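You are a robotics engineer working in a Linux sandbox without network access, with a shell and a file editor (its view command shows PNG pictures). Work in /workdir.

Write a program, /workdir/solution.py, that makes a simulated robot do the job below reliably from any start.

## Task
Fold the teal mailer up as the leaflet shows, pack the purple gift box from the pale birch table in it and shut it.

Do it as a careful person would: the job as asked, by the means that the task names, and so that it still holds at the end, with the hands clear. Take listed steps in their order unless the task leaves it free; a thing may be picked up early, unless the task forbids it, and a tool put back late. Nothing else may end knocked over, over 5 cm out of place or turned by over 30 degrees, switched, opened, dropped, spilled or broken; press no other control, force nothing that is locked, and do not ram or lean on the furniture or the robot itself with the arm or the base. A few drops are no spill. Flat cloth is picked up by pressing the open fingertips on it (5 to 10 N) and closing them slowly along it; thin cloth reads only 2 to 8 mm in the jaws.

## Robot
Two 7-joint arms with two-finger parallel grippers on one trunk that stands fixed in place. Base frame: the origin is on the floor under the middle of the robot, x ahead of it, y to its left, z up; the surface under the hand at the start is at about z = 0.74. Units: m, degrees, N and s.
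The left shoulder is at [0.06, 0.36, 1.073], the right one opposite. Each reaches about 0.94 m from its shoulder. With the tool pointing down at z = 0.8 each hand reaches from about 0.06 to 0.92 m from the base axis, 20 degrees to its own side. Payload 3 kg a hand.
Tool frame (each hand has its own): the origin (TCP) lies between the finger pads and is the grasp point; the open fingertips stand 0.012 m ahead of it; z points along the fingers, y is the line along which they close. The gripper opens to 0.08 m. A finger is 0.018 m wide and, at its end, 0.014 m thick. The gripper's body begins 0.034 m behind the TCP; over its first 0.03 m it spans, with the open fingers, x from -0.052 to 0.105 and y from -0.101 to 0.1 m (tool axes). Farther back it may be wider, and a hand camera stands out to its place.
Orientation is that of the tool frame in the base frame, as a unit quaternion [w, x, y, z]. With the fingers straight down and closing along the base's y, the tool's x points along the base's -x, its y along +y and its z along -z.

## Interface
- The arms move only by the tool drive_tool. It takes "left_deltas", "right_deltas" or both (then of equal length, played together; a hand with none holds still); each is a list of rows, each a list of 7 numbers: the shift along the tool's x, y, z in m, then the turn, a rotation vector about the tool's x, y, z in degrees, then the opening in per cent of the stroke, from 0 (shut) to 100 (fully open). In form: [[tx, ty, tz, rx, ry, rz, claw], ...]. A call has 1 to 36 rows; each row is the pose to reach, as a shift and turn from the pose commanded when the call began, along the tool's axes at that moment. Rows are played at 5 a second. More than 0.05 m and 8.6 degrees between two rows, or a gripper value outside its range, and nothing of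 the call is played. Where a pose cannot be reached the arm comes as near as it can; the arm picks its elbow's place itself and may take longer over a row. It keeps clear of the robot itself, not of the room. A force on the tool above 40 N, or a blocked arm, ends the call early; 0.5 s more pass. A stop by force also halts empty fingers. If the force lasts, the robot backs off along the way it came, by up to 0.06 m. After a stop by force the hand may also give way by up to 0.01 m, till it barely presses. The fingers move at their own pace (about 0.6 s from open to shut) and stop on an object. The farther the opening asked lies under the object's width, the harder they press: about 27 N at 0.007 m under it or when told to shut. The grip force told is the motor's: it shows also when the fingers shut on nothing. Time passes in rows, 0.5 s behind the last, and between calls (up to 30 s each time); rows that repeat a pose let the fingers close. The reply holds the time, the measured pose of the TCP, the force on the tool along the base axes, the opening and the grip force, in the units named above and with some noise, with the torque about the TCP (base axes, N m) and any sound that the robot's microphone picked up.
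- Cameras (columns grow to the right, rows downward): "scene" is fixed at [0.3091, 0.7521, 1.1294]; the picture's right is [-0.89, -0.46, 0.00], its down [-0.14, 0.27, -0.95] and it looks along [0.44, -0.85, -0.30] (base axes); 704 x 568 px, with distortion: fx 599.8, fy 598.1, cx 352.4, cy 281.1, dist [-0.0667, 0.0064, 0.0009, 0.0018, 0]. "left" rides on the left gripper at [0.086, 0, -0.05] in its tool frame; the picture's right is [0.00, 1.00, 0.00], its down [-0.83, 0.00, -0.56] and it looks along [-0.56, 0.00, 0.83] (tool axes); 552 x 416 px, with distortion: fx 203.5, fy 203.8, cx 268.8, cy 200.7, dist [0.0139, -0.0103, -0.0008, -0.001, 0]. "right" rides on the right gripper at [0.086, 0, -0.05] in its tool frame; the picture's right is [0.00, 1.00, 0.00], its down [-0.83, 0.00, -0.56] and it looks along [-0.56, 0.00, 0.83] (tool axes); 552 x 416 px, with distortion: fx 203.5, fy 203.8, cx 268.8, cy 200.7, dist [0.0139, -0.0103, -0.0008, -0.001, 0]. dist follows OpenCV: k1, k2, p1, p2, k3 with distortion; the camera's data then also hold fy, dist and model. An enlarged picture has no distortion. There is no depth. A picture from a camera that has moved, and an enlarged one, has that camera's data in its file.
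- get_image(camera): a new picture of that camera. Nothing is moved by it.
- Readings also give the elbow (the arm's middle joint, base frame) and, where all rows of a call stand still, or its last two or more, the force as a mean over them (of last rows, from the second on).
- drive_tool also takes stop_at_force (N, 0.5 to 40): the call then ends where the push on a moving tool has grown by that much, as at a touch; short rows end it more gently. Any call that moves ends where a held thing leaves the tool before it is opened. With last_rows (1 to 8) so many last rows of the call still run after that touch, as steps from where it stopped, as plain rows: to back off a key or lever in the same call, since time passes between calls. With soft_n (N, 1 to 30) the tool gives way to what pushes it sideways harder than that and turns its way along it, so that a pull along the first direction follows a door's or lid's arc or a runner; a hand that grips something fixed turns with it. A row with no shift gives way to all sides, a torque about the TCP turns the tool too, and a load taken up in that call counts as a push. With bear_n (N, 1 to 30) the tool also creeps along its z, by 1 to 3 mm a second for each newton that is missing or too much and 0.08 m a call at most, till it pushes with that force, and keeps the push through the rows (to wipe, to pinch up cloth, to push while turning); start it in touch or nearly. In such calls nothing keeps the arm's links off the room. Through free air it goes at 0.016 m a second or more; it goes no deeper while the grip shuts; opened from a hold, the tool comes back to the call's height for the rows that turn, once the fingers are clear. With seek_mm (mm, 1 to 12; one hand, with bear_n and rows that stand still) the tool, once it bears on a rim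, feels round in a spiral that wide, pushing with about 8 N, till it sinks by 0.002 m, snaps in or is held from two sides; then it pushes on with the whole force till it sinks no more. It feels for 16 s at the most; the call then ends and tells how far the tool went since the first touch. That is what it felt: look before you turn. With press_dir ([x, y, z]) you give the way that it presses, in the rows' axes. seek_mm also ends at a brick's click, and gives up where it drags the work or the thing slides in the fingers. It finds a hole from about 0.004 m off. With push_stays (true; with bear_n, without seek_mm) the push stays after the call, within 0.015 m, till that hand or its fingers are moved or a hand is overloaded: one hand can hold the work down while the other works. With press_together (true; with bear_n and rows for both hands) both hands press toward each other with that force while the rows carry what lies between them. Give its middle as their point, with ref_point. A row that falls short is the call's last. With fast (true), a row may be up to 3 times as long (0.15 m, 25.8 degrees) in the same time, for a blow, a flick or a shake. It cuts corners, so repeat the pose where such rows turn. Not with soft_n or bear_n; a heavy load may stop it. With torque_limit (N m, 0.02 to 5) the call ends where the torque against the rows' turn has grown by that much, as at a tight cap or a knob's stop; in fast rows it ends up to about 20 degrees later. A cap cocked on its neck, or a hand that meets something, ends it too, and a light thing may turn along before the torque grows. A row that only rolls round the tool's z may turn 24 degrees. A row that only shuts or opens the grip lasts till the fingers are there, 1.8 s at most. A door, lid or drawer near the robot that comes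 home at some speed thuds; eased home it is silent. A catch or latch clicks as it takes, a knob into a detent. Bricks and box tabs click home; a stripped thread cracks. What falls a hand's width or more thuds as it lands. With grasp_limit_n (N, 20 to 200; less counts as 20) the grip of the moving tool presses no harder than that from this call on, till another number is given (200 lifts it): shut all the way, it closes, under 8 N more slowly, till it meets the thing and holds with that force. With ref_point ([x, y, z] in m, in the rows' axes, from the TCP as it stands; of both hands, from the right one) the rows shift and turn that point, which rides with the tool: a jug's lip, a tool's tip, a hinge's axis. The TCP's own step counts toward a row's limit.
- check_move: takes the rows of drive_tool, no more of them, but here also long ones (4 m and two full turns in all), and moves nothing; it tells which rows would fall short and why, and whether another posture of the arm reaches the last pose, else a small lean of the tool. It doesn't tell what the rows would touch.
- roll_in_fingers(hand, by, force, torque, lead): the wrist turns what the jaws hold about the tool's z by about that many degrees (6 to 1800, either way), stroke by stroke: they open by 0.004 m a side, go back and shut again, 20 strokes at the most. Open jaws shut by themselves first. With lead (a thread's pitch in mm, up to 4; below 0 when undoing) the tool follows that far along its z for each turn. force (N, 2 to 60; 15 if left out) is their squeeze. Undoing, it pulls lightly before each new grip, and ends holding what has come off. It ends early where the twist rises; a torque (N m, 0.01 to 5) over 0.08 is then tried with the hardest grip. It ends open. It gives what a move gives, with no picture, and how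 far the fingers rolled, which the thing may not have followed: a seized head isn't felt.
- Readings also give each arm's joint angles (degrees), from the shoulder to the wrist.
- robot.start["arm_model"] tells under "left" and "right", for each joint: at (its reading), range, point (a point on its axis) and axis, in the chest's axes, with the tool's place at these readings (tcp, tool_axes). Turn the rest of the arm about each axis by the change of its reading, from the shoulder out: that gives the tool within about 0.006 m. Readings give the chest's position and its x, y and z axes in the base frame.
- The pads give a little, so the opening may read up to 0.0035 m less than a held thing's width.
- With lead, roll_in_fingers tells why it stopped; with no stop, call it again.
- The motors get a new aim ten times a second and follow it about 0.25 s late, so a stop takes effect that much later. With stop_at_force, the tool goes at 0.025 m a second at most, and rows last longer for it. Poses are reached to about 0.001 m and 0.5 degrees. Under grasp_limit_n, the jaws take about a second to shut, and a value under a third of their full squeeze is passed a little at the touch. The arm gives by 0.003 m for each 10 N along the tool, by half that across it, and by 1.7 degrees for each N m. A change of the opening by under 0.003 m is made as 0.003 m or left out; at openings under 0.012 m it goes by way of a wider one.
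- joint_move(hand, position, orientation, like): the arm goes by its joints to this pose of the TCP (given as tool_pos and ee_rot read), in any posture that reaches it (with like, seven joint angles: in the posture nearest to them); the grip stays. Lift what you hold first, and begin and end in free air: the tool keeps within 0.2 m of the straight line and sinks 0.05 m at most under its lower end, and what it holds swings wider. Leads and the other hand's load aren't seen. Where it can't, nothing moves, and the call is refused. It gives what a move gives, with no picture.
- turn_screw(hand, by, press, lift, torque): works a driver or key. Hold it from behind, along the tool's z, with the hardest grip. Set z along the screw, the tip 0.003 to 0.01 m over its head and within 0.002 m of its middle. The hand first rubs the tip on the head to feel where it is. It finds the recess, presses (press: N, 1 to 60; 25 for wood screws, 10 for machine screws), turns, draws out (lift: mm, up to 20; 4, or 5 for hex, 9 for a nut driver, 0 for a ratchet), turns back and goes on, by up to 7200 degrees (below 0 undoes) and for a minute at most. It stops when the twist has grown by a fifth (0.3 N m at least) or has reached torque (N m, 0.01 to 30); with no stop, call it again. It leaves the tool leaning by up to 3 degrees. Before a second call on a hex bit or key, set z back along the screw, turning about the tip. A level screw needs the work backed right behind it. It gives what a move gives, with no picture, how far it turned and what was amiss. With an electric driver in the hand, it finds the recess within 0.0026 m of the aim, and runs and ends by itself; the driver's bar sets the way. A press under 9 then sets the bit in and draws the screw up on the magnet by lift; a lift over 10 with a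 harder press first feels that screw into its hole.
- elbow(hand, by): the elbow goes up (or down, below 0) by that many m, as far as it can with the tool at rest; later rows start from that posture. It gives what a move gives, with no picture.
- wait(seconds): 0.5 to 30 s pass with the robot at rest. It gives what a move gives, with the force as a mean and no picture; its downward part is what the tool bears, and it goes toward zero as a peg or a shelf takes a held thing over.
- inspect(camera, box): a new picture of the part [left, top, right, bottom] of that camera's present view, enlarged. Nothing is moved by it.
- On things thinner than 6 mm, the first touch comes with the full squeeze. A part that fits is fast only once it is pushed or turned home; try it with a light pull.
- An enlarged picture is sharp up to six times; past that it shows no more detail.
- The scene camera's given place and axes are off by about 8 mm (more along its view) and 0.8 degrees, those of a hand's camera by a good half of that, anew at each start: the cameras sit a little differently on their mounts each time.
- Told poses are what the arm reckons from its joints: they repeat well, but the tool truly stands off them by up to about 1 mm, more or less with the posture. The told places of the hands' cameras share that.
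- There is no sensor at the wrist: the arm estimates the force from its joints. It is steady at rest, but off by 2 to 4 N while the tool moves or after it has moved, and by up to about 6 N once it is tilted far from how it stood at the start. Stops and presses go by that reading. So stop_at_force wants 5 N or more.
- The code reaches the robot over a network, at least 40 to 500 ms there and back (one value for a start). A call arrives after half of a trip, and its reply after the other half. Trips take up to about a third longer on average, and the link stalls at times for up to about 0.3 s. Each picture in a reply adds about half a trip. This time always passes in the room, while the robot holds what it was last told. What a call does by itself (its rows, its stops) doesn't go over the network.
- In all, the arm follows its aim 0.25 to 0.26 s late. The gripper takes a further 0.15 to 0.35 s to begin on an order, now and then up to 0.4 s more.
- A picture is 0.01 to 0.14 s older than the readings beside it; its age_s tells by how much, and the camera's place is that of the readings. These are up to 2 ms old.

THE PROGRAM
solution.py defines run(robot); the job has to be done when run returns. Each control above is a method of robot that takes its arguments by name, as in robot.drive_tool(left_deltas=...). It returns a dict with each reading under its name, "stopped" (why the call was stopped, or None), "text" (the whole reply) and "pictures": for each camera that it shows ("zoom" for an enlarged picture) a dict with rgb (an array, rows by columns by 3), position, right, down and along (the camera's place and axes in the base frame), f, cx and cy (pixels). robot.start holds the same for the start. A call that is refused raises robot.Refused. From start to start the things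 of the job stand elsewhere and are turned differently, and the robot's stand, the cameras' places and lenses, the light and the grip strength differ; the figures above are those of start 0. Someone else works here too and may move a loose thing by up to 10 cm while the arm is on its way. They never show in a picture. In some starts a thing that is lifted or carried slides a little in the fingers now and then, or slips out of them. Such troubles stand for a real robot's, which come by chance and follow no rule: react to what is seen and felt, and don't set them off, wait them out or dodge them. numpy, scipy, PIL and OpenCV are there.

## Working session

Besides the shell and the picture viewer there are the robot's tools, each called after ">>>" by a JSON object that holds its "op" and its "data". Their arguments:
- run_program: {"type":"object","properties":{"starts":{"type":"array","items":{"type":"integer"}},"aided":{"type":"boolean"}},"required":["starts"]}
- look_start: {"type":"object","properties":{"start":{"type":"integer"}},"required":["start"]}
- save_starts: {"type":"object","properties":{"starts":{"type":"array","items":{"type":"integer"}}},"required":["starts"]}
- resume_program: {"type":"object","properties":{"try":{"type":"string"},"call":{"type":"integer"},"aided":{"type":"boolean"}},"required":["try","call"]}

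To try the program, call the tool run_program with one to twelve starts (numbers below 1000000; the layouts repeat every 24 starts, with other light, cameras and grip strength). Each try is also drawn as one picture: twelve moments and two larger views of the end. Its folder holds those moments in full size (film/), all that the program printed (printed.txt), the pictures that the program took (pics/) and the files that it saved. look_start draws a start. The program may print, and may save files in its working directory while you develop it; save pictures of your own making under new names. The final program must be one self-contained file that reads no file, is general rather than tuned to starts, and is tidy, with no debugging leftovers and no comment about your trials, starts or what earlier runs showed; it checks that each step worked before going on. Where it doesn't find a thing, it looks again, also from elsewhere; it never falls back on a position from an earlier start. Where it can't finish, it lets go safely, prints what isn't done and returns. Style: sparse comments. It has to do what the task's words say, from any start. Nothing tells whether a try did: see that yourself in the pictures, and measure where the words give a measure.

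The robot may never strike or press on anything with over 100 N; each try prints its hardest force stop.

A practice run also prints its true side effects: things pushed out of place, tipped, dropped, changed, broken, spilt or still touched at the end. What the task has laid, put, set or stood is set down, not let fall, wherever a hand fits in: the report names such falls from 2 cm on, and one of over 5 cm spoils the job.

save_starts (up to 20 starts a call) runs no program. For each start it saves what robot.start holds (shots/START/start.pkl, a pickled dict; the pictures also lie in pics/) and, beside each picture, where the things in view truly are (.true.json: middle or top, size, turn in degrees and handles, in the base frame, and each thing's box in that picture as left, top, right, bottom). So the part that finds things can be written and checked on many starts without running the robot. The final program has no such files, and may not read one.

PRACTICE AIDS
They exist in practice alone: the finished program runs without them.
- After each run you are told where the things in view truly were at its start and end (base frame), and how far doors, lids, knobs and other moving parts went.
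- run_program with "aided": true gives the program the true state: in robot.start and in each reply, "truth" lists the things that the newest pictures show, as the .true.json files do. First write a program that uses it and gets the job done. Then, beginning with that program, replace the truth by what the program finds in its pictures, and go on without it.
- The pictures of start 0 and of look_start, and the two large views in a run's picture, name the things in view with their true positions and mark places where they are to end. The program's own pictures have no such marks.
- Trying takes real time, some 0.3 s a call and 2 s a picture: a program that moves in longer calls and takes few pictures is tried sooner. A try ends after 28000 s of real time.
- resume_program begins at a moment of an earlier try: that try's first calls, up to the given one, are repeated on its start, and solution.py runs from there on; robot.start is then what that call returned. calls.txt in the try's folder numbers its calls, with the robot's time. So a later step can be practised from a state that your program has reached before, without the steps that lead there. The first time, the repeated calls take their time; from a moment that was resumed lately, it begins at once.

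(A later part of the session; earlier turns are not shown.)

>>> {"op": "run_program", "data": {"starts": [200,201,202,203,204,205,206,207,208,209,210,211]}}

```text
start 200: the program ran to its end; ended at 845 s after 305 calls; force stops 0; side effects: none; picture: runs/101_start200/film.png
truly, at the start (base frame, m): teal mailer middle [0.774, 0.164, 0.741], turned 63.0 degrees; gift box middle [0.809, -0.132, 0.75], turned -174.0 degrees; teal mailer inside top [0.77, 0.166, 0.742], turned 63.0 degrees; teal mailer tuck flap middle [0.583, 0.261, 0.741], turned to -0.0 degrees (shut 90.0, open 0.0); teal mailer lid middle [0.645, 0.229, 0.741], turned to -0.0 degrees (shut 90.0, open 0.0); teal mailer left lid wing middle [0.6, 0.147, 0.741], turned to 0.0 degrees (shut 90.0, open 0.0); teal mailer right lid wing middle [0.685, 0.314, 0.741], turned to 0.0 degrees (shut 90.0, open 0.0); teal mailer left inner wall middle [0.703, 0.025, 0.741], turned to 0.0 degrees (shut 90.0, open 0.0); teal mailer back wall middle [0.709, 0.197, 0.741], turned to -0.0 degrees (shut 90.0, open 0.0); teal mailer left back ear middle [0.662, 0.102, 0.741], turned to 0.0 degrees (shut 90.0, open 0.0); teal mailer left wall top middle [0.714, 0.046, 0.741], turned to 0.0 degrees (shut 90.0, open 0.0); teal mailer right back ear middle [0.758, 0.29, 0.741], turned to 0.0 degrees (shut 90.0, open 0.0); teal mailer left outer wall middle [0.725, 0.068, 0.741], turned to -0.0 degrees (shut 90.0, open 0.0); gift box middle [0.84, -0.23, 0.75], turned 3.0 degrees; teal mailer left front ear middle [0.79, 0.038, 0.741], turned to -0.0 degrees (shut 90.0, open 0.0); teal mailer right outer wall middle [0.823, 0.26, 0.741], turned to -0.0 degrees (shut 90.0, open 0.0)
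truly, at the end (base frame, m): teal mailer middle [0.678, -0.017, 0.741], turned -84.0 degrees; gift box middle [0.679, -0.019, 0.752], turned -84.0 degrees; teal mailer inside top [0.682, -0.017, 0.742], turned -84.0 degrees; teal mailer right wall top middle [0.686, -0.1, 0.785], turned to 87.5 degrees (shut 90.0, open 0.0); teal mailer left wall top middle [0.669, 0.066, 0.785], turned to 88.4 degrees (shut 90.0, open 0.0); teal mailer right outer wall middle [0.686, -0.103, 0.763], turned to 89.4 degrees (shut 90.0, open 0.0); teal mailer right lid wing middle [0.684, -0.093, 0.767], turned to 95.2 degrees (shut 90.0, open 0.0); teal mailer right inner wall middle [0.686, -0.098, 0.764], turned to 91.6 degrees (shut 90.0, open 0.0); teal mailer left outer wall middle [0.669, 0.069, 0.763], turned to 89.4 degrees (shut 90.0, open 0.0); teal mailer left inner wall middle [0.67, 0.063, 0.764], turned to 90.7 degrees (shut 90.0, open 0.0); teal mailer left lid wing middle [0.669, 0.056, 0.768], turned to 103.4 degrees (shut 90.0, open 0.0); gift box middle [0.84, -0.23, 0.75], turned 3.0 degrees; teal mailer lid middle [0.678, -0.017, 0.783], turned to 91.3 degrees (shut 90.0, open 0.0); teal mailer front wall middle [0.627, -0.022, 0.763], turned to 89.4 degrees (shut 90.0, open 0.0); teal mailer tuck flap middle [0.629, -0.022, 0.762], turned to 88.1 degrees (shut 90.0, open 0.0); teal mailer back wall middle [0.728, -0.012, 0.763], turned to 91.0 degrees (shut 90.0, open 0.0)
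truly, parts that move: teal mailer tuck flap turns from 90 (shut) to 0 (open) degrees: -0 at the start, -0 to 131.7 on the way, 88.1 at the end; teal mailer lid turns from 90 (shut) to 0 (open) degrees: -0 at the start, -80.1 to 91.3 on the way, 91.3 at the end; teal mailer left lid wing turns from 90 (shut) to 0 (open) degrees: 0 at the start, -10.8 to 172 on the way, 103.4 at the end; teal mailer right lid wing turns from 90 (shut) to 0 (open) degrees: 0 at the start, -0.3 to 172 on the way, 95.2 at the end; teal mailer left inner wall turns from 90 (shut) to 0 (open) degrees: 0 at the start, 0 to 106.5 on the way, 90.7 at the end; teal mailer back wall turns from 90 (shut) to 0 (open) degrees: -0 at the start, -0.1 to 135.6 on the way, 91 at the end; teal mailer left back ear turns from 90 (shut) to 0 (open) degrees: 0 at the start, 0 to 143.5 on the way, 89.4 at the end; teal mailer left wall top turns from 90 (shut) to 0 (open) degrees: 0 at the start, -0.2 to 97.9 on the way, 88.4 at the end
Setback while trying to put the gift box aside: stopped in row 15 (right hand): the held thing left the tool; the commanded pose is now the measured one
Done: the mailer is folded, packed and shut.

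start 201: the program ran to its end; ended at 738 s after 285 calls; force stops 0; side effects: none; picture: runs/101_start201/film.png
truly, at the start (base frame, m): teal mailer middle [0.706, 0.19, 0.741], turned 34.0 degrees; gift box middle [0.635, -0.076, 0.75], turned -76.0 degrees; teal mailer inside top [0.703, 0.193, 0.742], turned 34.0 degrees; teal mailer left lid wing middle [0.546, 0.26, 0.741], turned to 0.0 degrees (shut 90.0, open 0.0); teal mailer tuck flap middle [0.587, 0.367, 0.741], turned to -0.0 degrees (shut 90.0, open 0.0); teal mailer lid middle [0.625, 0.31, 0.741], turned to -0.0 degrees (shut 90.0, open 0.0); gift box middle [0.74, -0.18, 0.75], turned 3.0 degrees; teal mailer left back ear middle [0.579, 0.191, 0.741], turned to 0.0 degrees (shut 90.0, open 0.0); teal mailer back wall middle [0.665, 0.251, 0.741], turned to -0.0 degrees (shut 90.0, open 0.0); teal mailer right lid wing middle [0.701, 0.364, 0.741], turned to 0.0 degrees (shut 90.0, open 0.0); teal mailer left wall top middle [0.596, 0.116, 0.741], turned to 0.0 degrees (shut 90.0, open 0.0); teal mailer left outer wall middle [0.616, 0.13, 0.741], turned to -0.0 degrees (shut 90.0, open 0.0); teal mailer left inner wall middle [0.576, 0.103, 0.741], turned to 0.0 degrees (shut 90.0, open 0.0); teal mailer left front ear middle [0.658, 0.072, 0.741], turned to -0.0 degrees (shut 90.0, open 0.0); teal mailer right back ear middle [0.753, 0.308, 0.741], turned to 0.0 degrees (shut 90.0, open 0.0); gift box middle [0.74, 0.5, 0.75], turned 5.0 degrees
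truly, at the end (base frame, m): teal mailer middle [0.623, -0.016, 0.741], turned -87.0 degrees; gift box middle [0.622, -0.017, 0.752], turned -87.0 degrees; teal mailer inside top [0.627, -0.015, 0.742], turned -87.0 degrees; teal mailer right wall top middle [0.628, -0.099, 0.785], turned to 87.1 degrees (shut 90.0, open 0.0); teal mailer left wall top middle [0.619, 0.068, 0.785], turned to 89.0 degrees (shut 90.0, open 0.0); teal mailer right outer wall middle [0.628, -0.102, 0.763], turned to 89.4 degrees (shut 90.0, open 0.0); teal mailer right lid wing middle [0.626, -0.092, 0.767], turned to 94.1 degrees (shut 90.0, open 0.0); teal mailer right inner wall middle [0.627, -0.096, 0.764], turned to 92.0 degrees (shut 90.0, open 0.0); teal mailer left outer wall middle [0.619, 0.07, 0.763], turned to 89.4 degrees (shut 90.0, open 0.0); teal mailer left inner wall middle [0.619, 0.065, 0.764], turned to 90.1 degrees (shut 90.0, open 0.0); teal mailer left lid wing middle [0.618, 0.058, 0.768], turned to 103.3 degrees (shut 90.0, open 0.0); gift box middle [0.74, -0.18, 0.75], turned 3.0 degrees; teal mailer lid middle [0.624, -0.016, 0.783], turned to 91.5 degrees (shut 90.0, open 0.0); teal mailer front wall middle [0.572, -0.018, 0.763], turned to 89.4 degrees (shut 90.0, open 0.0); teal mailer tuck flap middle [0.574, -0.018, 0.762], turned to 87.9 degrees (shut 90.0, open 0.0); teal mailer back wall middle [0.674, -0.013, 0.763], turned to 90.9 degrees (shut 90.0, open 0.0)
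truly, parts that move: teal mailer left lid wing turns from 90 (shut) to 0 (open) degrees: 0 at the start, -10.5 to 172 on the way, 103.3 at the end; teal mailer tuck flap turns from 90 (shut) to 0 (open) degrees: -0 at the start, -0 to 129.6 on the way, 87.9 at the end; teal mailer lid turns from 90 (shut) to 0 (open) degrees: -0 at the start, -79.8 to 91.5 on the way, 91.5 at the end; teal mailer left back ear turns from 90 (shut) to 0 (open) degrees: 0 at the start, 0 to 141.8 on the way, 89.4 at the end; teal mailer back wall turns from 90 (shut) to 0 (open) degrees: -0 at the start, -0.1 to 135.8 on the way, 90.9 at the end; teal mailer right lid wing turns from 90 (shut) to 0 (open) degrees: 0 at the start, -0.1 to 172 on the way, 94.1 at the end; teal mailer left wall top turns from 90 (shut) to 0 (open) degrees: 0 at the start, -0.2 to 99.6 on the way, 89 at the end; teal mailer left outer wall turns from 90 (shut) to 0 (open) degrees: -0 at the start, -0 to 90.5 on the way, 89.4 at the end
Done: the mailer is folded, packed and shut.

start 202: the program ran to its end; ended at 785 s after 291 calls; force stops 0; side effects: none; picture: runs/101_start202/film.png
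truly, at the start (base frame, m): teal mailer middle [0.663, 0.238, 0.741], turned -52.0 degrees; gift box middle [0.815, -0.001, 0.75], turned -89.0 degrees; teal mailer inside top [0.666, 0.24, 0.742], turned -52.0 degrees; teal mailer left inner wall middle [0.568, 0.362, 0.741], turned to 0.0 degrees (shut 90.0, open 0.0); teal mailer left wall top middle [0.582, 0.343, 0.741], turned to 0.0 degrees (shut 90.0, open 0.0); teal mailer left outer wall middle [0.597, 0.324, 0.741], turned to -0.0 degrees (shut 90.0, open 0.0); teal mailer left front ear middle [0.542, 0.278, 0.741], turned to -0.0 degrees (shut 90.0, open 0.0); teal mailer left back ear middle [0.655, 0.365, 0.741], turned to 0.0 degrees (shut 90.0, open 0.0); teal mailer left lid wing middle [0.723, 0.402, 0.741], turned to 0.0 degrees (shut 90.0, open 0.0); gift box middle [0.74, 0.5, 0.75], turned 5.0 degrees; teal mailer front wall middle [0.605, 0.194, 0.741], turned to 0.0 degrees (shut 90.0, open 0.0); teal mailer back wall middle [0.721, 0.283, 0.741], turned to -0.0 degrees (shut 90.0, open 0.0); teal mailer lid middle [0.777, 0.326, 0.741], turned to -0.0 degrees (shut 90.0, open 0.0)
truly, at the end (base frame, m): teal mailer middle [0.637, -0.016, 0.741], turned -84.0 degrees; gift box middle [0.637, -0.018, 0.752], turned -85.0 degrees; teal mailer inside top [0.641, -0.016, 0.742], turned -84.0 degrees; teal mailer right wall top middle [0.646, -0.1, 0.785], turned to 87.4 degrees (shut 90.0, open 0.0); teal mailer left wall top middle [0.629, 0.067, 0.785], turned to 89.7 degrees (shut 90.0, open 0.0); teal mailer right outer wall middle [0.646, -0.102, 0.763], turned to 89.4 degrees (shut 90.0, open 0.0); teal mailer right lid wing middle [0.643, -0.092, 0.767], turned to 95.1 degrees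 (shut 90.0, open 0.0); teal mailer right inner wall middle [0.645, -0.097, 0.764], turned to 91.6 degrees (shut 90.0, open 0.0); teal mailer left outer wall middle [0.629, 0.069, 0.763], turned to 89.4 degrees (shut 90.0, open 0.0); teal mailer left inner wall middle [0.629, 0.064, 0.764], turned to 89.3 degrees (shut 90.0, open 0.0); teal mailer left lid wing middle [0.628, 0.057, 0.768], turned to 103.3 degrees (shut 90.0, open 0.0); gift box middle [0.74, -0.18, 0.75], turned 3.0 degrees; teal mailer lid middle [0.638, -0.016, 0.783], turned to 91.4 degrees (shut 90.0, open 0.0); teal mailer front wall middle [0.586, -0.022, 0.763], turned to 89.4 degrees (shut 90.0, open 0.0); teal mailer tuck flap middle [0.588, -0.022, 0.762], turned to 87.9 degrees (shut 90.0, open 0.0); teal mailer back wall middle [0.688, -0.011, 0.763], turned to 90.9 degrees (shut 90.0, open 0.0)
truly, parts that move: teal mailer left inner wall turns from 90 (shut) to 0 (open) degrees: 0 at the start, 0 to 94.3 on the way, 89.3 at the end; teal mailer left wall top turns from 90 (shut) to 0 (open) degrees: 0 at the start, -0.2 to 99.3 on the way, 89.7 at the end; teal mailer left outer wall turns from 90 (shut) to 0 (open) degrees: -0 at the start, -0 to 90.6 on the way, 89.4 at the end; teal mailer left front ear turns from 90 (shut) to 0 (open) degrees: -0 at the start, -6.9 to 141 on the way, 89.4 at the end; teal mailer left back ear turns from 90 (shut) to 0 (open) degrees: 0 at the start, 0 to 143.6 on the way, 89.4 at the end; teal mailer left lid wing turns from 90 (shut) to 0 (open) degrees: 0 at the start, -11.6 to 172 on the way, 103.3 at the end; teal mailer front wall turns from 90 (shut) to 0 (open) degrees: 0 at the start, 0 to 140.8 on the way, 89.4 at the end; teal mailer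 back wall turns from 90 (shut) to 0 (open) degrees: -0 at the start, -0 to 135.8 on the way, 90.9 at the end
Done: the mailer is folded, packed and shut.

start 203: the program ran to its end; ended at 904 s after 308 calls; force stops 0; side effects: none; picture: runs/101_start203/film.png
truly, at the start (base frame, m): teal mailer middle [0.676, -0.016, 0.741], turned 173.0 degrees; gift box middle [0.64, -0.297, 0.75], turned 82.0 degrees; teal mailer inside top [0.675, -0.02, 0.742], turned 173.0 degrees; teal mailer tuck flap middle [0.648, -0.228, 0.741], turned to -0.0 degrees (shut 90.0, open 0.0); gift box middle [0.74, -0.33, 0.75], turned 3.0 degrees; teal mailer right lid wing middle [0.564, -0.15, 0.741], turned to 0.0 degrees (shut 90.0, open 0.0); teal mailer front wall middle [0.685, 0.056, 0.741], turned to 0.0 degrees (shut 90.0, open 0.0); teal mailer right front ear middle [0.581, 0.068, 0.741], turned to -0.0 degrees (shut 90.0, open 0.0); teal mailer lid middle [0.657, -0.16, 0.741], turned to -0.0 degrees (shut 90.0, open 0.0); gift box middle [0.74, 0.35, 0.75], turned 5.0 degrees; teal mailer left front ear middle [0.789, 0.041, 0.741], turned to -0.0 degrees (shut 90.0, open 0.0); teal mailer right outer wall middle [0.569, -0.002, 0.741], turned to -0.0 degrees (shut 90.0, open 0.0); teal mailer left lid wing middle [0.749, -0.174, 0.741], turned to 0.0 degrees (shut 90.0, open 0.0); teal mailer right wall top middle [0.545, 0.001, 0.741], turned to -0.0 degrees (shut 90.0, open 0.0); teal mailer right inner wall middle [0.521, 0.004, 0.741], turned to -0.0 degrees (shut 90.0, open 0.0); teal mailer right back ear middle [0.562, -0.073, 0.741], turned to 0.0 degrees (shut 90.0, open 0.0)
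truly, at the end (base frame, m): teal mailer middle [0.639, -0.014, 0.741], turned -84.0 degrees; gift box middle [0.64, -0.016, 0.752], turned 96.0 degrees; teal mailer inside top [0.643, -0.013, 0.742], turned -84.0 degrees; teal mailer right wall top middle [0.647, -0.097, 0.785], turned to 88.9 degrees (shut 90.0, open 0.0); teal mailer left wall top middle [0.63, 0.07, 0.785], turned to 90.1 degrees (shut 90.0, open 0.0); teal mailer right outer wall middle [0.648, -0.099, 0.763], turned to 89.4 degrees (shut 90.0, open 0.0); teal mailer right lid wing middle [0.645, -0.09, 0.767], turned to 94.7 degrees (shut 90.0, open 0.0); teal mailer right inner wall middle [0.647, -0.094, 0.764], turned to 90.2 degrees (shut 90.0, open 0.0); teal mailer left outer wall middle [0.63, 0.072, 0.763], turned to 89.4 degrees (shut 90.0, open 0.0); teal mailer left inner wall middle [0.631, 0.067, 0.764], turned to 88.9 degrees (shut 90.0, open 0.0); teal mailer left lid wing middle [0.63, 0.06, 0.768], turned to 103.4 degrees (shut 90.0, open 0.0); gift box middle [0.74, -0.33, 0.75], turned 3.0 degrees; gift box middle [0.74, 0.35, 0.75], turned 5.0 degrees; teal mailer lid middle [0.639, -0.014, 0.783], turned to 91.3 degrees (shut 90.0, open 0.0); teal mailer front wall middle [0.588, -0.019, 0.763], turned to 89.4 degrees (shut 90.0, open 0.0); teal mailer tuck flap middle [0.59, -0.019, 0.762], turned to 88.1 degrees (shut 90.0, open 0.0)
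truly, parts that move: teal mailer tuck flap turns from 90 (shut) to 0 (open) degrees: -0 at the start, -0 to 129.8 on the way, 88.1 at the end; teal mailer right lid wing turns from 90 (shut) to 0 (open) degrees: 0 at the start, -0.1 to 172 on the way, 94.7 at the end; teal mailer front wall turns from 90 (shut) to 0 (open) degrees: 0 at the start, 0 to 141.5 on the way, 89.4 at the end; teal mailer right front ear turns from 90 (shut) to 0 (open) degrees: -0 at the start, -8.4 to 143.2 on the way, 89.4 at the end; teal mailer lid turns from 90 (shut) to 0 (open) degrees: -0 at the start, -80.6 to 91.3 on the way, 91.3 at the end; teal mailer left front ear turns from 90 (shut) to 0 (open) degrees: -0 at the start, -8.4 to 143.2 on the way, 89.4 at the end; teal mailer right outer wall turns from 90 (shut) to 0 (open) degrees: -0 at the start, -0 to 90.6 on the way, 89.4 at the end; teal mailer left lid wing turns from 90 (shut) to 0 (open) degrees: 0 at the start, -10.3 to 172 on the way, 103.4 at the end
Done: the mailer is folded, packed and shut.

start 204: the program ran to its end; ended at 713 s after 285 calls; force stops 1, the hardest at 40 N; side effects: none; picture: runs/101_start204/film.png
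truly, at the start (base frame, m): teal mailer middle [0.652, 0.009, 0.741], turned -89.0 degrees; gift box middle [0.713, -0.206, 0.75], turned -157.0 degrees; teal mailer inside top [0.656, 0.009, 0.742], turned -89.0 degrees; teal mailer left front ear middle [0.579, 0.113, 0.741], turned to -0.0 degrees (shut 90.0, open 0.0); teal mailer left inner wall middle [0.649, 0.165, 0.741], turned to 0.0 degrees (shut 90.0, open 0.0); teal mailer left wall top middle [0.649, 0.142, 0.741], turned to 0.0 degrees (shut 90.0, open 0.0); teal mailer left outer wall middle [0.65, 0.117, 0.741], turned to -0.0 degrees (shut 90.0, open 0.0); gift box middle [0.69, -0.33, 0.75], turned 3.0 degrees; teal mailer right inner wall middle [0.654, -0.147, 0.741], turned to 0.0 degrees (shut 90.0, open 0.0); teal mailer left back ear middle [0.721, 0.116, 0.741], turned to 0.0 degrees (shut 90.0, open 0.0); teal mailer front wall middle [0.579, 0.008, 0.741], turned to 0.0 degrees (shut 90.0, open 0.0); teal mailer right wall top middle [0.654, -0.123, 0.741], turned to 0.0 degrees (shut 90.0, open 0.0); teal mailer right front ear middle [0.582, -0.097, 0.741], turned to -0.0 degrees (shut 90.0, open 0.0); teal mailer right outer wall middle [0.653, -0.099, 0.741], turned to -0.0 degrees (shut 90.0, open 0.0); gift box middle [0.69, 0.35, 0.75], turned 5.0 degrees; teal mailer back wall middle [0.725, 0.01, 0.741], turned to -0.0 degrees (shut 90.0, open 0.0)
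truly, at the end (base frame, m): teal mailer middle [0.581, -0.013, 0.741], turned -84.0 degrees; gift box middle [0.582, -0.013, 0.752], turned -84.0 degrees; teal mailer inside top [0.585, -0.012, 0.742], turned -84.0 degrees; teal mailer right wall top middle [0.591, -0.096, 0.785], turned to 88.6 degrees (shut 90.0, open 0.0); teal mailer left wall top middle [0.572, 0.071, 0.785], turned to 89.8 degrees (shut 90.0, open 0.0); teal mailer right outer wall middle [0.591, -0.098, 0.763], turned to 89.4 degrees (shut 90.0, open 0.0); teal mailer right lid wing middle [0.588, -0.089, 0.767], turned to 94.3 degrees (shut 90.0, open 0.0); teal mailer right inner wall middle [0.59, -0.093, 0.764], turned to 90.4 degrees (shut 90.0, open 0.0); teal mailer left outer wall middle [0.572, 0.073, 0.763], turned to 89.4 degrees (shut 90.0, open 0.0); teal mailer left inner wall middle [0.572, 0.068, 0.764], turned to 89.3 degrees (shut 90.0, open 0.0); teal mailer left lid wing middle [0.572, 0.061, 0.768], turned to 103.3 degrees (shut 90.0, open 0.0); gift box middle [0.69, -0.33, 0.75], turned 3.0 degrees; gift box middle [0.69, 0.35, 0.75], turned 5.0 degrees; teal mailer lid middle [0.582, -0.012, 0.783], turned to 91.4 degrees (shut 90.0, open 0.0); teal mailer front wall middle [0.53, -0.018, 0.763], turned to 89.4 degrees (shut 90.0, open 0.0); teal mailer tuck flap middle [0.532, -0.018, 0.762], turned to 88.0 degrees (shut 90.0, open 0.0)
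truly, parts that move: teal mailer left front ear turns from 90 (shut) to 0 (open) degrees: -0 at the start, -10.7 to 142.6 on the way, 89.4 at the end; teal mailer left inner wall turns from 90 (shut) to 0 (open) degrees: 0 at the start, 0 to 93.5 on the way, 89.3 at the end; teal mailer left wall top turns from 90 (shut) to 0 (open) degrees: 0 at the start, -0.2 to 100.2 on the way, 89.8 at the end; teal mailer left outer wall turns from 90 (shut) to 0 (open) degrees: -0 at the start, -0 to 90.6 on the way, 89.4 at the end; teal mailer right inner wall turns from 90 (shut) to 0 (open) degrees: 0 at the start, 0 to 108.2 on the way, 90.4 at the end; teal mailer left back ear turns from 90 (shut) to 0 (open) degrees: 0 at the start, 0 to 143.4 on the way, 89.4 at the end; teal mailer front wall turns from 90 (shut) to 0 (open) degrees: 0 at the start, 0 to 142.6 on the way, 89.4 at the end; teal mailer right wall top turns from 90 (shut) to 0 (open) degrees: 0 at the start, -0.2 to 95.8 on the way, 88.6 at the end
Done: the mailer is folded, packed and shut.

start 205: the program ran to its end; ended at 747 s after 278 calls; force stops 0; side effects: none; picture: runs/101_start205/film.png
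truly, at the start (base frame, m): teal mailer middle [0.673, -0.001, 0.741], turned -23.0 degrees; gift box middle [0.664, -0.166, 0.75], turned 49.0 degrees; teal mailer inside top [0.674, 0.002, 0.742], turned -23.0 degrees; gift box middle [0.74, -0.33, 0.75], turned 3.0 degrees; teal mailer left back ear middle [0.604, 0.105, 0.741], turned to 0.0 degrees (shut 90.0, open 0.0); teal mailer left inner wall middle [0.529, 0.059, 0.741], turned to -0.0 degrees (shut 90.0, open 0.0); teal mailer left wall top middle [0.551, 0.05, 0.741], turned to -0.0 degrees (shut 90.0, open 0.0); teal mailer left outer wall middle [0.573, 0.041, 0.741], turned to -0.0 degrees (shut 90.0, open 0.0); teal mailer left lid wing middle [0.644, 0.171, 0.741], turned to 0.0 degrees (shut 90.0, open 0.0); teal mailer left front ear middle [0.548, -0.026, 0.741], turned to -0.0 degrees (shut 90.0, open 0.0); teal mailer back wall middle [0.701, 0.066, 0.741], turned to -0.0 degrees (shut 90.0, open 0.0); teal mailer front wall middle [0.644, -0.068, 0.741], turned to 0.0 degrees (shut 90.0, open 0.0); teal mailer lid middle [0.729, 0.132, 0.741], turned to -0.0 degrees (shut 90.0, open 0.0); teal mailer right front ear middle [0.742, -0.108, 0.741], turned to -0.0 degrees (shut 90.0, open 0.0); teal mailer tuck flap middle [0.756, 0.195, 0.741], turned to -0.0 degrees (shut 90.0, open 0.0); teal mailer right lid wing middle [0.816, 0.098, 0.741], turned to 0.0 degrees (shut 90.0, open 0.0)
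truly, at the end (base frame, m): teal mailer middle [0.633, -0.01, 0.741], turned -84.0 degrees; gift box middle [0.633, -0.013, 0.752], turned 96.0 degrees; teal mailer inside top [0.637, -0.01, 0.742], turned -84.0 degrees; teal mailer right wall top middle [0.642, -0.094, 0.785], turned to 88.3 degrees (shut 90.0, open 0.0); teal mailer left wall top middle [0.624, 0.073, 0.785], turned to 87.9 degrees (shut 90.0, open 0.0); teal mailer right outer wall middle [0.642, -0.096, 0.763], turned to 89.4 degrees (shut 90.0, open 0.0); teal mailer right lid wing middle [0.64, -0.086, 0.767], turned to 94.6 degrees (shut 90.0, open 0.0); teal mailer right inner wall middle [0.642, -0.091, 0.764], turned to 90.7 degrees (shut 90.0, open 0.0); teal mailer left outer wall middle [0.624, 0.075, 0.763], turned to 89.4 degrees (shut 90.0, open 0.0); teal mailer left inner wall middle [0.624, 0.07, 0.764], turned to 91.1 degrees (shut 90.0, open 0.0); teal mailer left lid wing middle [0.623, 0.063, 0.768], turned to 103.4 degrees (shut 90.0, open 0.0); gift box middle [0.74, -0.33, 0.75], turned 3.0 degrees; gift box middle [0.74, 0.35, 0.75], turned 5.0 degrees; teal mailer lid middle [0.633, -0.01, 0.783], turned to 91.4 degrees (shut 90.0, open 0.0); teal mailer front wall middle [0.582, -0.016, 0.763], turned to 89.4 degrees (shut 90.0, open 0.0); teal mailer tuck flap middle [0.584, -0.016, 0.762], turned to 88.0 degrees (shut 90.0, open 0.0)
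truly, parts that move: teal mailer left back ear turns from 90 (shut) to 0 (open) degrees: 0 at the start, -0.5 to 142.8 on the way, 89.4 at the end; teal mailer left inner wall turns from 90 (shut) to 0 (open) degrees: -0 at the start, -0 to 92.1 on the way, 91.1 at the end; teal mailer left wall top turns from 90 (shut) to 0 (open) degrees: -0 at the start, -0.2 to 97.7 on the way, 87.9 at the end; teal mailer left outer wall turns from 90 (shut) to 0 (open) degrees: -0 at the start, -0 to 90.5 on the way, 89.4 at the end; teal mailer left lid wing turns from 90 (shut) to 0 (open) degrees: 0 at the start, -11.5 to 172 on the way, 103.4 at the end; teal mailer left front ear turns from 90 (shut) to 0 (open) degrees: -0 at the start, -8 to 142.5 on the way, 89.4 at the end; teal mailer back wall turns from 90 (shut) to 0 (open) degrees: -0 at the start, -0 to 137.4 on the way, 91 at the end; teal mailer front wall turns from 90 (shut) to 0 (open) degrees: 0 at the start, 0 to 141.3 on the way, 89.4 at the end
Done: the mailer is folded, packed and shut.

start 206: the program ran to its end; ended at 735 s after 279 calls; force stops 0; side effects: none; picture: runs/101_start206/film.png
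truly, at the start (base frame, m): teal mailer middle [0.682, 0.134, 0.741], turned 4.0 degrees; gift box middle [0.723, -0.081, 0.75], turned -123.0 degrees; teal mailer inside top [0.682, 0.138, 0.742], turned 4.0 degrees; teal mailer left lid wing middle [0.58, 0.275, 0.741], turned to 0.0 degrees (shut 90.0, open 0.0); teal mailer left back ear middle [0.573, 0.198, 0.741], turned to 0.0 degrees (shut 90.0, open 0.0); teal mailer lid middle [0.673, 0.279, 0.741], turned to -0.0 degrees (shut 90.0, open 0.0); teal mailer tuck flap middle [0.669, 0.347, 0.741], turned to -0.0 degrees (shut 90.0, open 0.0); teal mailer left inner wall middle [0.527, 0.124, 0.741], turned to -0.0 degrees (shut 90.0, open 0.0); teal mailer left wall top middle [0.55, 0.125, 0.741], turned to -0.0 degrees (shut 90.0, open 0.0); teal mailer left outer wall middle [0.575, 0.127, 0.741], turned to -0.0 degrees (shut 90.0, open 0.0); teal mailer back wall middle [0.677, 0.207, 0.741], turned to -0.0 degrees (shut 90.0, open 0.0); teal mailer right lid wing middle [0.766, 0.287, 0.741], turned to 0.0 degrees (shut 90.0, open 0.0); teal mailer left front ear middle [0.582, 0.056, 0.741], turned to -0.0 degrees (shut 90.0, open 0.0); gift box middle [0.74, -0.23, 0.75], turned 3.0 degrees; gift box middle [0.74, 0.45, 0.75], turned 5.0 degrees; teal mailer right back ear middle [0.782, 0.212, 0.741], turned to 0.0 degrees (shut 90.0, open 0.0)
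truly, at the end (base frame, m): teal mailer middle [0.632, -0.016, 0.741], turned -85.0 degrees; gift box middle [0.632, -0.018, 0.752], turned -85.0 degrees; teal mailer inside top [0.636, -0.016, 0.742], turned -85.0 degrees; teal mailer right wall top middle [0.639, -0.1, 0.785], turned to 86.6 degrees (shut 90.0, open 0.0); teal mailer left wall top middle [0.625, 0.067, 0.785], turned to 93.2 degrees (shut 90.0, open 0.0); teal mailer right outer wall middle [0.639, -0.102, 0.763], turned to 89.4 degrees (shut 90.0, open 0.0); teal mailer right lid wing middle [0.637, -0.092, 0.767], turned to 95.0 degrees (shut 90.0, open 0.0); teal mailer right inner wall middle [0.639, -0.097, 0.764], turned to 92.5 degrees (shut 90.0, open 0.0); teal mailer left outer wall middle [0.625, 0.069, 0.763], turned to 89.4 degrees (shut 90.0, open 0.0); gift box middle [0.74, -0.23, 0.75], turned 3.0 degrees; teal mailer left inner wall middle [0.625, 0.064, 0.763], turned to 85.9 degrees (shut 90.0, open 0.0); teal mailer left lid wing middle [0.624, 0.057, 0.768], turned to 103.3 degrees (shut 90.0, open 0.0); teal mailer lid middle [0.632, -0.016, 0.783], turned to 91.4 degrees (shut 90.0, open 0.0); teal mailer front wall middle [0.581, -0.021, 0.763], turned to 89.4 degrees (shut 90.0, open 0.0); teal mailer tuck flap middle [0.583, -0.021, 0.762], turned to 88.0 degrees (shut 90.0, open 0.0); teal mailer back wall middle [0.682, -0.012, 0.763], turned to 91.0 degrees (shut 90.0, open 0.0)
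truly, parts that move: teal mailer left lid wing turns from 90 (shut) to 0 (open) degrees: 0 at the start, -10.9 to 172 on the way, 103.3 at the end; teal mailer left back ear turns from 90 (shut) to 0 (open) degrees: 0 at the start, 0 to 140.8 on the way, 89.4 at the end; teal mailer lid turns from 90 (shut) to 0 (open) degrees: -0 at the start, -79.7 to 91.4 on the way, 91.4 at the end; teal mailer tuck flap turns from 90 (shut) to 0 (open) degrees: -0 at the start, -0 to 130.1 on the way, 88 at the end; teal mailer left inner wall turns from 90 (shut) to 0 (open) degrees: -0 at the start, -0 to 105.6 on the way, 85.9 at the end; teal mailer left wall top turns from 90 (shut) to 0 (open) degrees: -0 at the start, -0.2 to 100.2 on the way, 93.2 at the end; teal mailer left outer wall turns from 90 (shut) to 0 (open) degrees: -0 at the start, -0 to 90.6 on the way, 89.4 at the end; teal mailer back wall turns from 90 (shut) to 0 (open) degrees: -0 at the start, -0.1 to 135.4 on the way, 91 at the end
Done: the mailer is folded, packed and shut.

start 207: the program ran to its end; ended at 763 s after 310 calls; force stops 0; side effects: none; picture: runs/101_start207/film.png
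truly, at the start (base frame, m): teal mailer middle [0.675, 0.209, 0.741], turned -24.0 degrees; gift box middle [0.691, -0.023, 0.75], turned 144.0 degrees; teal mailer inside top [0.677, 0.213, 0.742], turned -24.0 degrees; teal mailer left back ear middle [0.609, 0.318, 0.741], turned to 0.0 degrees (shut 90.0, open 0.0); gift box middle [0.74, -0.13, 0.75], turned 3.0 degrees; teal mailer left inner wall middle [0.533, 0.274, 0.741], turned to -0.0 degrees (shut 90.0, open 0.0); teal mailer left wall top middle [0.555, 0.264, 0.741], turned to -0.0 degrees (shut 90.0, open 0.0); teal mailer left outer wall middle [0.577, 0.254, 0.741], turned to -0.0 degrees (shut 90.0, open 0.0); teal mailer left lid wing middle [0.651, 0.382, 0.741], turned to 0.0 degrees (shut 90.0, open 0.0); teal mailer left front ear middle [0.55, 0.188, 0.741], turned to -0.0 degrees (shut 90.0, open 0.0); teal mailer back wall middle [0.706, 0.276, 0.741], turned to -0.0 degrees (shut 90.0, open 0.0); teal mailer lid middle [0.735, 0.341, 0.741], turned to -0.0 degrees (shut 90.0, open 0.0); teal mailer front wall middle [0.645, 0.143, 0.741], turned to 0.0 degrees (shut 90.0, open 0.0); teal mailer tuck flap middle [0.764, 0.404, 0.741], turned to -0.0 degrees (shut 90.0, open 0.0); teal mailer right back ear middle [0.801, 0.231, 0.741], turned to 0.0 degrees (shut 90.0, open 0.0); teal mailer right lid wing middle [0.821, 0.305, 0.741], turned to 0.0 degrees (shut 90.0, open 0.0)
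truly, at the end (base frame, m): teal mailer middle [0.634, 0.025, 0.741], turned -84.0 degrees; gift box middle [0.635, 0.024, 0.752], turned 96.0 degrees; teal mailer inside top [0.638, 0.026, 0.742], turned -84.0 degrees; teal mailer right wall top middle [0.644, -0.058, 0.785], turned to 87.9 degrees (shut 90.0, open 0.0); teal mailer left wall top middle [0.625, 0.109, 0.785], turned to 89.0 degrees (shut 90.0, open 0.0); teal mailer right outer wall middle [0.644, -0.06, 0.763], turned to 89.4 degrees (shut 90.0, open 0.0); teal mailer right lid wing middle [0.641, -0.051, 0.767], turned to 94.3 degrees (shut 90.0, open 0.0); teal mailer right inner wall middle [0.643, -0.055, 0.764], turned to 91.2 degrees (shut 90.0, open 0.0); teal mailer left outer wall middle [0.625, 0.111, 0.763], turned to 89.4 degrees (shut 90.0, open 0.0); teal mailer left inner wall middle [0.626, 0.106, 0.764], turned to 90.1 degrees (shut 90.0, open 0.0); teal mailer left lid wing middle [0.625, 0.099, 0.768], turned to 103.4 degrees (shut 90.0, open 0.0); gift box middle [0.74, -0.13, 0.75], turned 3.0 degrees; teal mailer lid middle [0.635, 0.025, 0.783], turned to 91.5 degrees (shut 90.0, open 0.0); teal mailer front wall middle [0.583, 0.02, 0.763], turned to 89.4 degrees (shut 90.0, open 0.0); teal mailer tuck flap middle [0.586, 0.02, 0.762], turned to 87.9 degrees (shut 90.0, open 0.0); teal mailer back wall middle [0.685, 0.031, 0.763], turned to 90.9 degrees (shut 90.0, open 0.0)
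truly, parts that move: teal mailer left back ear turns from 90 (shut) to 0 (open) degrees: 0 at the start, 0 to 144.8 on the way, 89.4 at the end; teal mailer left inner wall turns from 90 (shut) to 0 (open) degrees: -0 at the start, -0 to 105.7 on the way, 90.1 at the end; teal mailer left wall top turns from 90 (shut) to 0 (open) degrees: -0 at the start, -0.2 to 100.3 on the way, 89 at the end; teal mailer left outer wall turns from 90 (shut) to 0 (open) degrees: -0 at the start, -0.1 to 90.6 on the way, 89.4 at the end; teal mailer left lid wing turns from 90 (shut) to 0 (open) degrees: 0 at the start, -11.8 to 172 on the way, 103.4 at the end; teal mailer left front ear turns from 90 (shut) to 0 (open) degrees: -0 at the start, -8.3 to 142.4 on the way, 89.4 at the end; teal mailer back wall turns from 90 (shut) to 0 (open) degrees: -0 at the start, -0 to 136.4 on the way, 90.9 at the end; teal mailer lid turns from 90 (shut) to 0 (open) degrees: -0 at the start, -79.3 to 91.5 on the way, 91.5 at the end
Setback while trying to put the gift box aside: stopped in row 18 (right hand): the held thing left the tool; the commanded pose is now the measured one
Done: the mailer is folded, packed and shut.

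start 208: the program ran to its end; ended at 747 s after 281 calls; force stops 0; side effects: none; picture: runs/101_start208/film.png
truly, at the start (base frame, m): teal mailer middle [0.648, 0.067, 0.741], turned -47.0 degrees; gift box middle [0.767, -0.185, 0.75], turned -88.0 degrees; teal mailer inside top [0.651, 0.07, 0.742], turned -47.0 degrees; teal mailer left back ear middle [0.629, 0.193, 0.741], turned to 0.0 degrees (shut 90.0, open 0.0); teal mailer left wall top middle [0.558, 0.165, 0.741], turned to 0.0 degrees (shut 90.0, open 0.0); teal mailer left inner wall middle [0.542, 0.182, 0.741], turned to 0.0 degrees (shut 90.0, open 0.0); teal mailer left outer wall middle [0.575, 0.147, 0.741], turned to -0.0 degrees (shut 90.0, open 0.0); teal mailer left lid wing middle [0.693, 0.236, 0.741], turned to 0.0 degrees (shut 90.0, open 0.0); teal mailer back wall middle [0.702, 0.117, 0.741], turned to -0.0 degrees (shut 90.0, open 0.0); teal mailer left front ear middle [0.524, 0.096, 0.741], turned to -0.0 degrees (shut 90.0, open 0.0); teal mailer lid middle [0.755, 0.165, 0.741], turned to -0.0 degrees (shut 90.0, open 0.0); teal mailer front wall middle [0.594, 0.018, 0.741], turned to 0.0 degrees (shut 90.0, open 0.0); teal mailer tuck flap middle [0.805, 0.212, 0.741], turned to -0.0 degrees (shut 90.0, open 0.0); gift box middle [0.74, 0.4, 0.75], turned 5.0 degrees; gift box middle [0.74, -0.28, 0.75], turned 3.0 degrees; teal mailer right back ear middle [0.771, 0.038, 0.741], turned to 0.0 degrees (shut 90.0, open 0.0)
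truly, at the end (base frame, m): teal mailer middle [0.634, -0.015, 0.741], turned -84.0 degrees; gift box middle [0.635, -0.015, 0.752], turned -84.0 degrees; teal mailer inside top [0.638, -0.014, 0.742], turned -84.0 degrees; teal mailer right wall top middle [0.643, -0.098, 0.785], turned to 89.2 degrees (shut 90.0, open 0.0); teal mailer left wall top middle [0.625, 0.069, 0.785], turned to 87.2 degrees (shut 90.0, open 0.0); teal mailer right outer wall middle [0.643, -0.1, 0.763], turned to 89.4 degrees (shut 90.0, open 0.0); teal mailer right lid wing middle [0.64, -0.091, 0.767], turned to 94.4 degrees (shut 90.0, open 0.0); teal mailer right inner wall middle [0.642, -0.095, 0.764], turned to 89.9 degrees (shut 90.0, open 0.0); teal mailer left outer wall middle [0.625, 0.071, 0.763], turned to 89.4 degrees (shut 90.0, open 0.0); gift box middle [0.74, -0.28, 0.75], turned 3.0 degrees; teal mailer left inner wall middle [0.625, 0.066, 0.764], turned to 91.8 degrees (shut 90.0, open 0.0); teal mailer left lid wing middle [0.625, 0.059, 0.768], turned to 103.4 degrees (shut 90.0, open 0.0); teal mailer lid middle [0.634, -0.015, 0.783], turned to 91.5 degrees (shut 90.0, open 0.0); teal mailer front wall middle [0.583, -0.02, 0.763], turned to 89.4 degrees (shut 90.0, open 0.0); teal mailer tuck flap middle [0.585, -0.02, 0.762], turned to 87.9 degrees (shut 90.0, open 0.0); gift box middle [0.74, 0.4, 0.75], turned 5.0 degrees
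truly, parts that move: teal mailer left back ear turns from 90 (shut) to 0 (open) degrees: 0 at the start, -2.6 to 143.8 on the way, 89.4 at the end; teal mailer left wall top turns from 90 (shut) to 0 (open) degrees: 0 at the start, -0.2 to 99.6 on the way, 87.2 at the end; teal mailer left inner wall turns from 90 (shut) to 0 (open) degrees: 0 at the start, 0 to 92.9 on the way, 91.8 at the end; teal mailer left outer wall turns from 90 (shut) to 0 (open) degrees: -0 at the start, -0 to 90.6 on the way, 89.4 at the end; teal mailer left lid wing turns from 90 (shut) to 0 (open) degrees: 0 at the start, -8.1 to 172 on the way, 103.4 at the end; teal mailer back wall turns from 90 (shut) to 0 (open) degrees: -0 at the start, -0.1 to 138.6 on the way, 90.9 at the end; teal mailer left front ear turns from 90 (shut) to 0 (open) degrees: -0 at the start, -7.7 to 142.1 on the way, 89.4 at the end; teal mailer lid turns from 90 (shut) to 0 (open) degrees: -0 at the start, -80.9 to 91.5 on the way, 91.5 at the end
Done: the mailer is folded, packed and shut.

start 209: the program ran to its end; ended at 741 s after 296 calls; force stops 0; side effects: none; picture: runs/101_start209/film.png
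truly, at the start (base frame, m): teal mailer middle [0.65, 0.157, 0.741], turned -63.0 degrees; gift box middle [0.627, -0.122, 0.75], turned 35.0 degrees; teal mailer inside top [0.654, 0.159, 0.742], turned -63.0 degrees; gift box middle [0.69, 0.4, 0.75], turned 5.0 degrees; teal mailer left inner wall middle [0.578, 0.296, 0.741], turned to 0.0 degrees (shut 90.0, open 0.0); teal mailer left wall top middle [0.589, 0.275, 0.741], turned to 0.0 degrees (shut 90.0, open 0.0); teal mailer left back ear middle [0.665, 0.283, 0.741], turned to 0.0 degrees (shut 90.0, open 0.0); teal mailer left outer wall middle [0.6, 0.253, 0.741], turned to -0.0 degrees (shut 90.0, open 0.0); gift box middle [0.69, -0.28, 0.75], turned 3.0 degrees; teal mailer left front ear middle [0.538, 0.217, 0.741], turned to -0.0 degrees (shut 90.0, open 0.0); teal mailer left lid wing middle [0.738, 0.308, 0.741], turned to 0.0 degrees (shut 90.0, open 0.0); teal mailer back wall middle [0.715, 0.191, 0.741], turned to -0.0 degrees (shut 90.0, open 0.0); teal mailer right front ear middle [0.635, 0.031, 0.741], turned to -0.0 degrees (shut 90.0, open 0.0); teal mailer lid middle [0.779, 0.224, 0.741], turned to -0.0 degrees (shut 90.0, open 0.0); teal mailer front wall middle [0.586, 0.124, 0.741], turned to 0.0 degrees (shut 90.0, open 0.0); teal mailer right inner wall middle [0.722, 0.019, 0.741], turned to 0.0 degrees (shut 90.0, open 0.0)
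truly, at the end (base frame, m): teal mailer middle [0.582, -0.015, 0.741], turned -87.0 degrees; gift box middle [0.583, -0.015, 0.752], turned 93.0 degrees; teal mailer inside top [0.586, -0.014, 0.742], turned -87.0 degrees; teal mailer right wall top middle [0.587, -0.098, 0.785], turned to 87.2 degrees (shut 90.0, open 0.0); teal mailer left wall top middle [0.577, 0.069, 0.785], turned to 92.6 degrees (shut 90.0, open 0.0); teal mailer right outer wall middle [0.588, -0.1, 0.763], turned to 89.4 degrees (shut 90.0, open 0.0); teal mailer right lid wing middle [0.585, -0.091, 0.767], turned to 94.7 degrees (shut 90.0, open 0.0); teal mailer right inner wall middle [0.587, -0.095, 0.764], turned to 91.9 degrees (shut 90.0, open 0.0); teal mailer left outer wall middle [0.577, 0.071, 0.763], turned to 89.4 degrees (shut 90.0, open 0.0); gift box middle [0.69, -0.28, 0.75], turned 3.0 degrees; teal mailer left inner wall middle [0.577, 0.066, 0.763], turned to 86.4 degrees (shut 90.0, open 0.0); teal mailer left lid wing middle [0.576, 0.059, 0.768], turned to 103.4 degrees (shut 90.0, open 0.0); teal mailer lid middle [0.583, -0.015, 0.783], turned to 91.2 degrees (shut 90.0, open 0.0); teal mailer front wall middle [0.531, -0.018, 0.763], turned to 89.4 degrees (shut 90.0, open 0.0); teal mailer tuck flap middle [0.533, -0.018, 0.762], turned to 88.2 degrees (shut 90.0, open 0.0); gift box middle [0.69, 0.4, 0.75], turned 5.0 degrees
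truly, parts that move: teal mailer left inner wall turns from 90 (shut) to 0 (open) degrees: 0 at the start, 0 to 107.8 on the way, 86.4 at the end; teal mailer left wall top turns from 90 (shut) to 0 (open) degrees: 0 at the start, -0.2 to 99.6 on the way, 92.6 at the end; teal mailer left back ear turns from 90 (shut) to 0 (open) degrees: 0 at the start, 0 to 144.3 on the way, 89.4 at the end; teal mailer left outer wall turns from 90 (shut) to 0 (open) degrees: -0 at the start, -0 to 90.6 on the way, 89.4 at the end; teal mailer left front ear turns from 90 (shut) to 0 (open) degrees: -0 at the start, -6.5 to 142.6 on the way, 89.4 at the end; teal mailer left lid wing turns from 90 (shut) to 0 (open) degrees: 0 at the start, -10.4 to 172 on the way, 103.4 at the end; teal mailer back wall turns from 90 (shut) to 0 (open) degrees: -0 at the start, -0.1 to 136.6 on the way, 91.1 at the end; teal mailer right front ear turns from 90 (shut) to 0 (open) degrees: -0 at the start, -6.5 to 141.5 on the way, 89.4 at the end
Done: the mailer is folded, packed and shut.

start 210: the program ran to its end; ended at 792 s after 304 calls; force stops 0; side effects: none; picture: runs/101_start210/film.png
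truly, at the start (base frame, m): teal mailer middle [0.673, 0.277, 0.741], turned -119.0 degrees; gift box middle [0.692, -0.066, 0.75], turned -36.0 degrees; teal mailer inside top [0.677, 0.275, 0.742], turned -119.0 degrees; gift box middle [0.69, -0.18, 0.75], turned 3.0 degrees; teal mailer front wall middle [0.61, 0.312, 0.741], turned to 0.0 degrees (shut 90.0, open 0.0); teal mailer right front ear middle [0.56, 0.22, 0.741], turned to -0.0 degrees (shut 90.0, open 0.0); teal mailer left front ear middle [0.662, 0.404, 0.741], turned to -0.0 degrees (shut 90.0, open 0.0); teal mailer right outer wall middle [0.62, 0.183, 0.741], turned to -0.0 degrees (shut 90.0, open 0.0); teal mailer right wall top middle [0.609, 0.162, 0.741], turned to 0.0 degrees (shut 90.0, open 0.0); teal mailer right inner wall middle [0.597, 0.141, 0.741], turned to 0.0 degrees (shut 90.0, open 0.0); teal mailer right lid wing middle [0.756, 0.124, 0.741], turned to 0.0 degrees (shut 90.0, open 0.0); teal mailer right back ear middle [0.684, 0.15, 0.741], turned to 0.0 degrees (shut 90.0, open 0.0); gift box middle [0.69, 0.5, 0.75], turned 5.0 degrees; teal mailer left outer wall middle [0.726, 0.371, 0.741], turned to -0.0 degrees (shut 90.0, open 0.0); teal mailer left wall top middle [0.738, 0.392, 0.741], turned to 0.0 degrees (shut 90.0, open 0.0); teal mailer left inner wall middle [0.749, 0.413, 0.741], turned to 0.0 degrees (shut 90.0, open 0.0)
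truly, at the end (base frame, m): teal mailer middle [0.582, -0.02, 0.741], turned -87.0 degrees; gift box middle [0.581, -0.019, 0.752], turned -87.0 degrees; teal mailer inside top [0.586, -0.019, 0.742], turned -87.0 degrees; teal mailer right wall top middle [0.585, -0.103, 0.785], turned to 89.0 degrees (shut 90.0, open 0.0); teal mailer right front ear middle [0.556, -0.104, 0.762], turned to 89.4 degrees (shut 90.0, open 0.0); teal mailer right outer wall middle [0.585, -0.106, 0.763], turned to 89.4 degrees (shut 90.0, open 0.0); teal mailer right lid wing middle [0.584, -0.096, 0.767], turned to 94.0 degrees (shut 90.0, open 0.0); teal mailer right inner wall middle [0.585, -0.1, 0.764], turned to 90.1 degrees (shut 90.0, open 0.0); teal mailer left wall top middle [0.578, 0.064, 0.785], turned to 90.2 degrees (shut 90.0, open 0.0); teal mailer left outer wall middle [0.578, 0.066, 0.763], turned to 89.4 degrees (shut 90.0, open 0.0); teal mailer left inner wall middle [0.578, 0.061, 0.764], turned to 88.9 degrees (shut 90.0, open 0.0); teal mailer left lid wing middle [0.577, 0.054, 0.768], turned to 103.4 degrees (shut 90.0, open 0.0); gift box middle [0.69, -0.18, 0.75], turned 3.0 degrees; teal mailer lid middle [0.582, -0.02, 0.783], turned to 91.3 degrees (shut 90.0, open 0.0); teal mailer front wall middle [0.531, -0.022, 0.763], turned to 89.4 degrees (shut 90.0, open 0.0); teal mailer tuck flap middle [0.533, -0.022, 0.762], turned to 88.0 degrees (shut 90.0, open 0.0)
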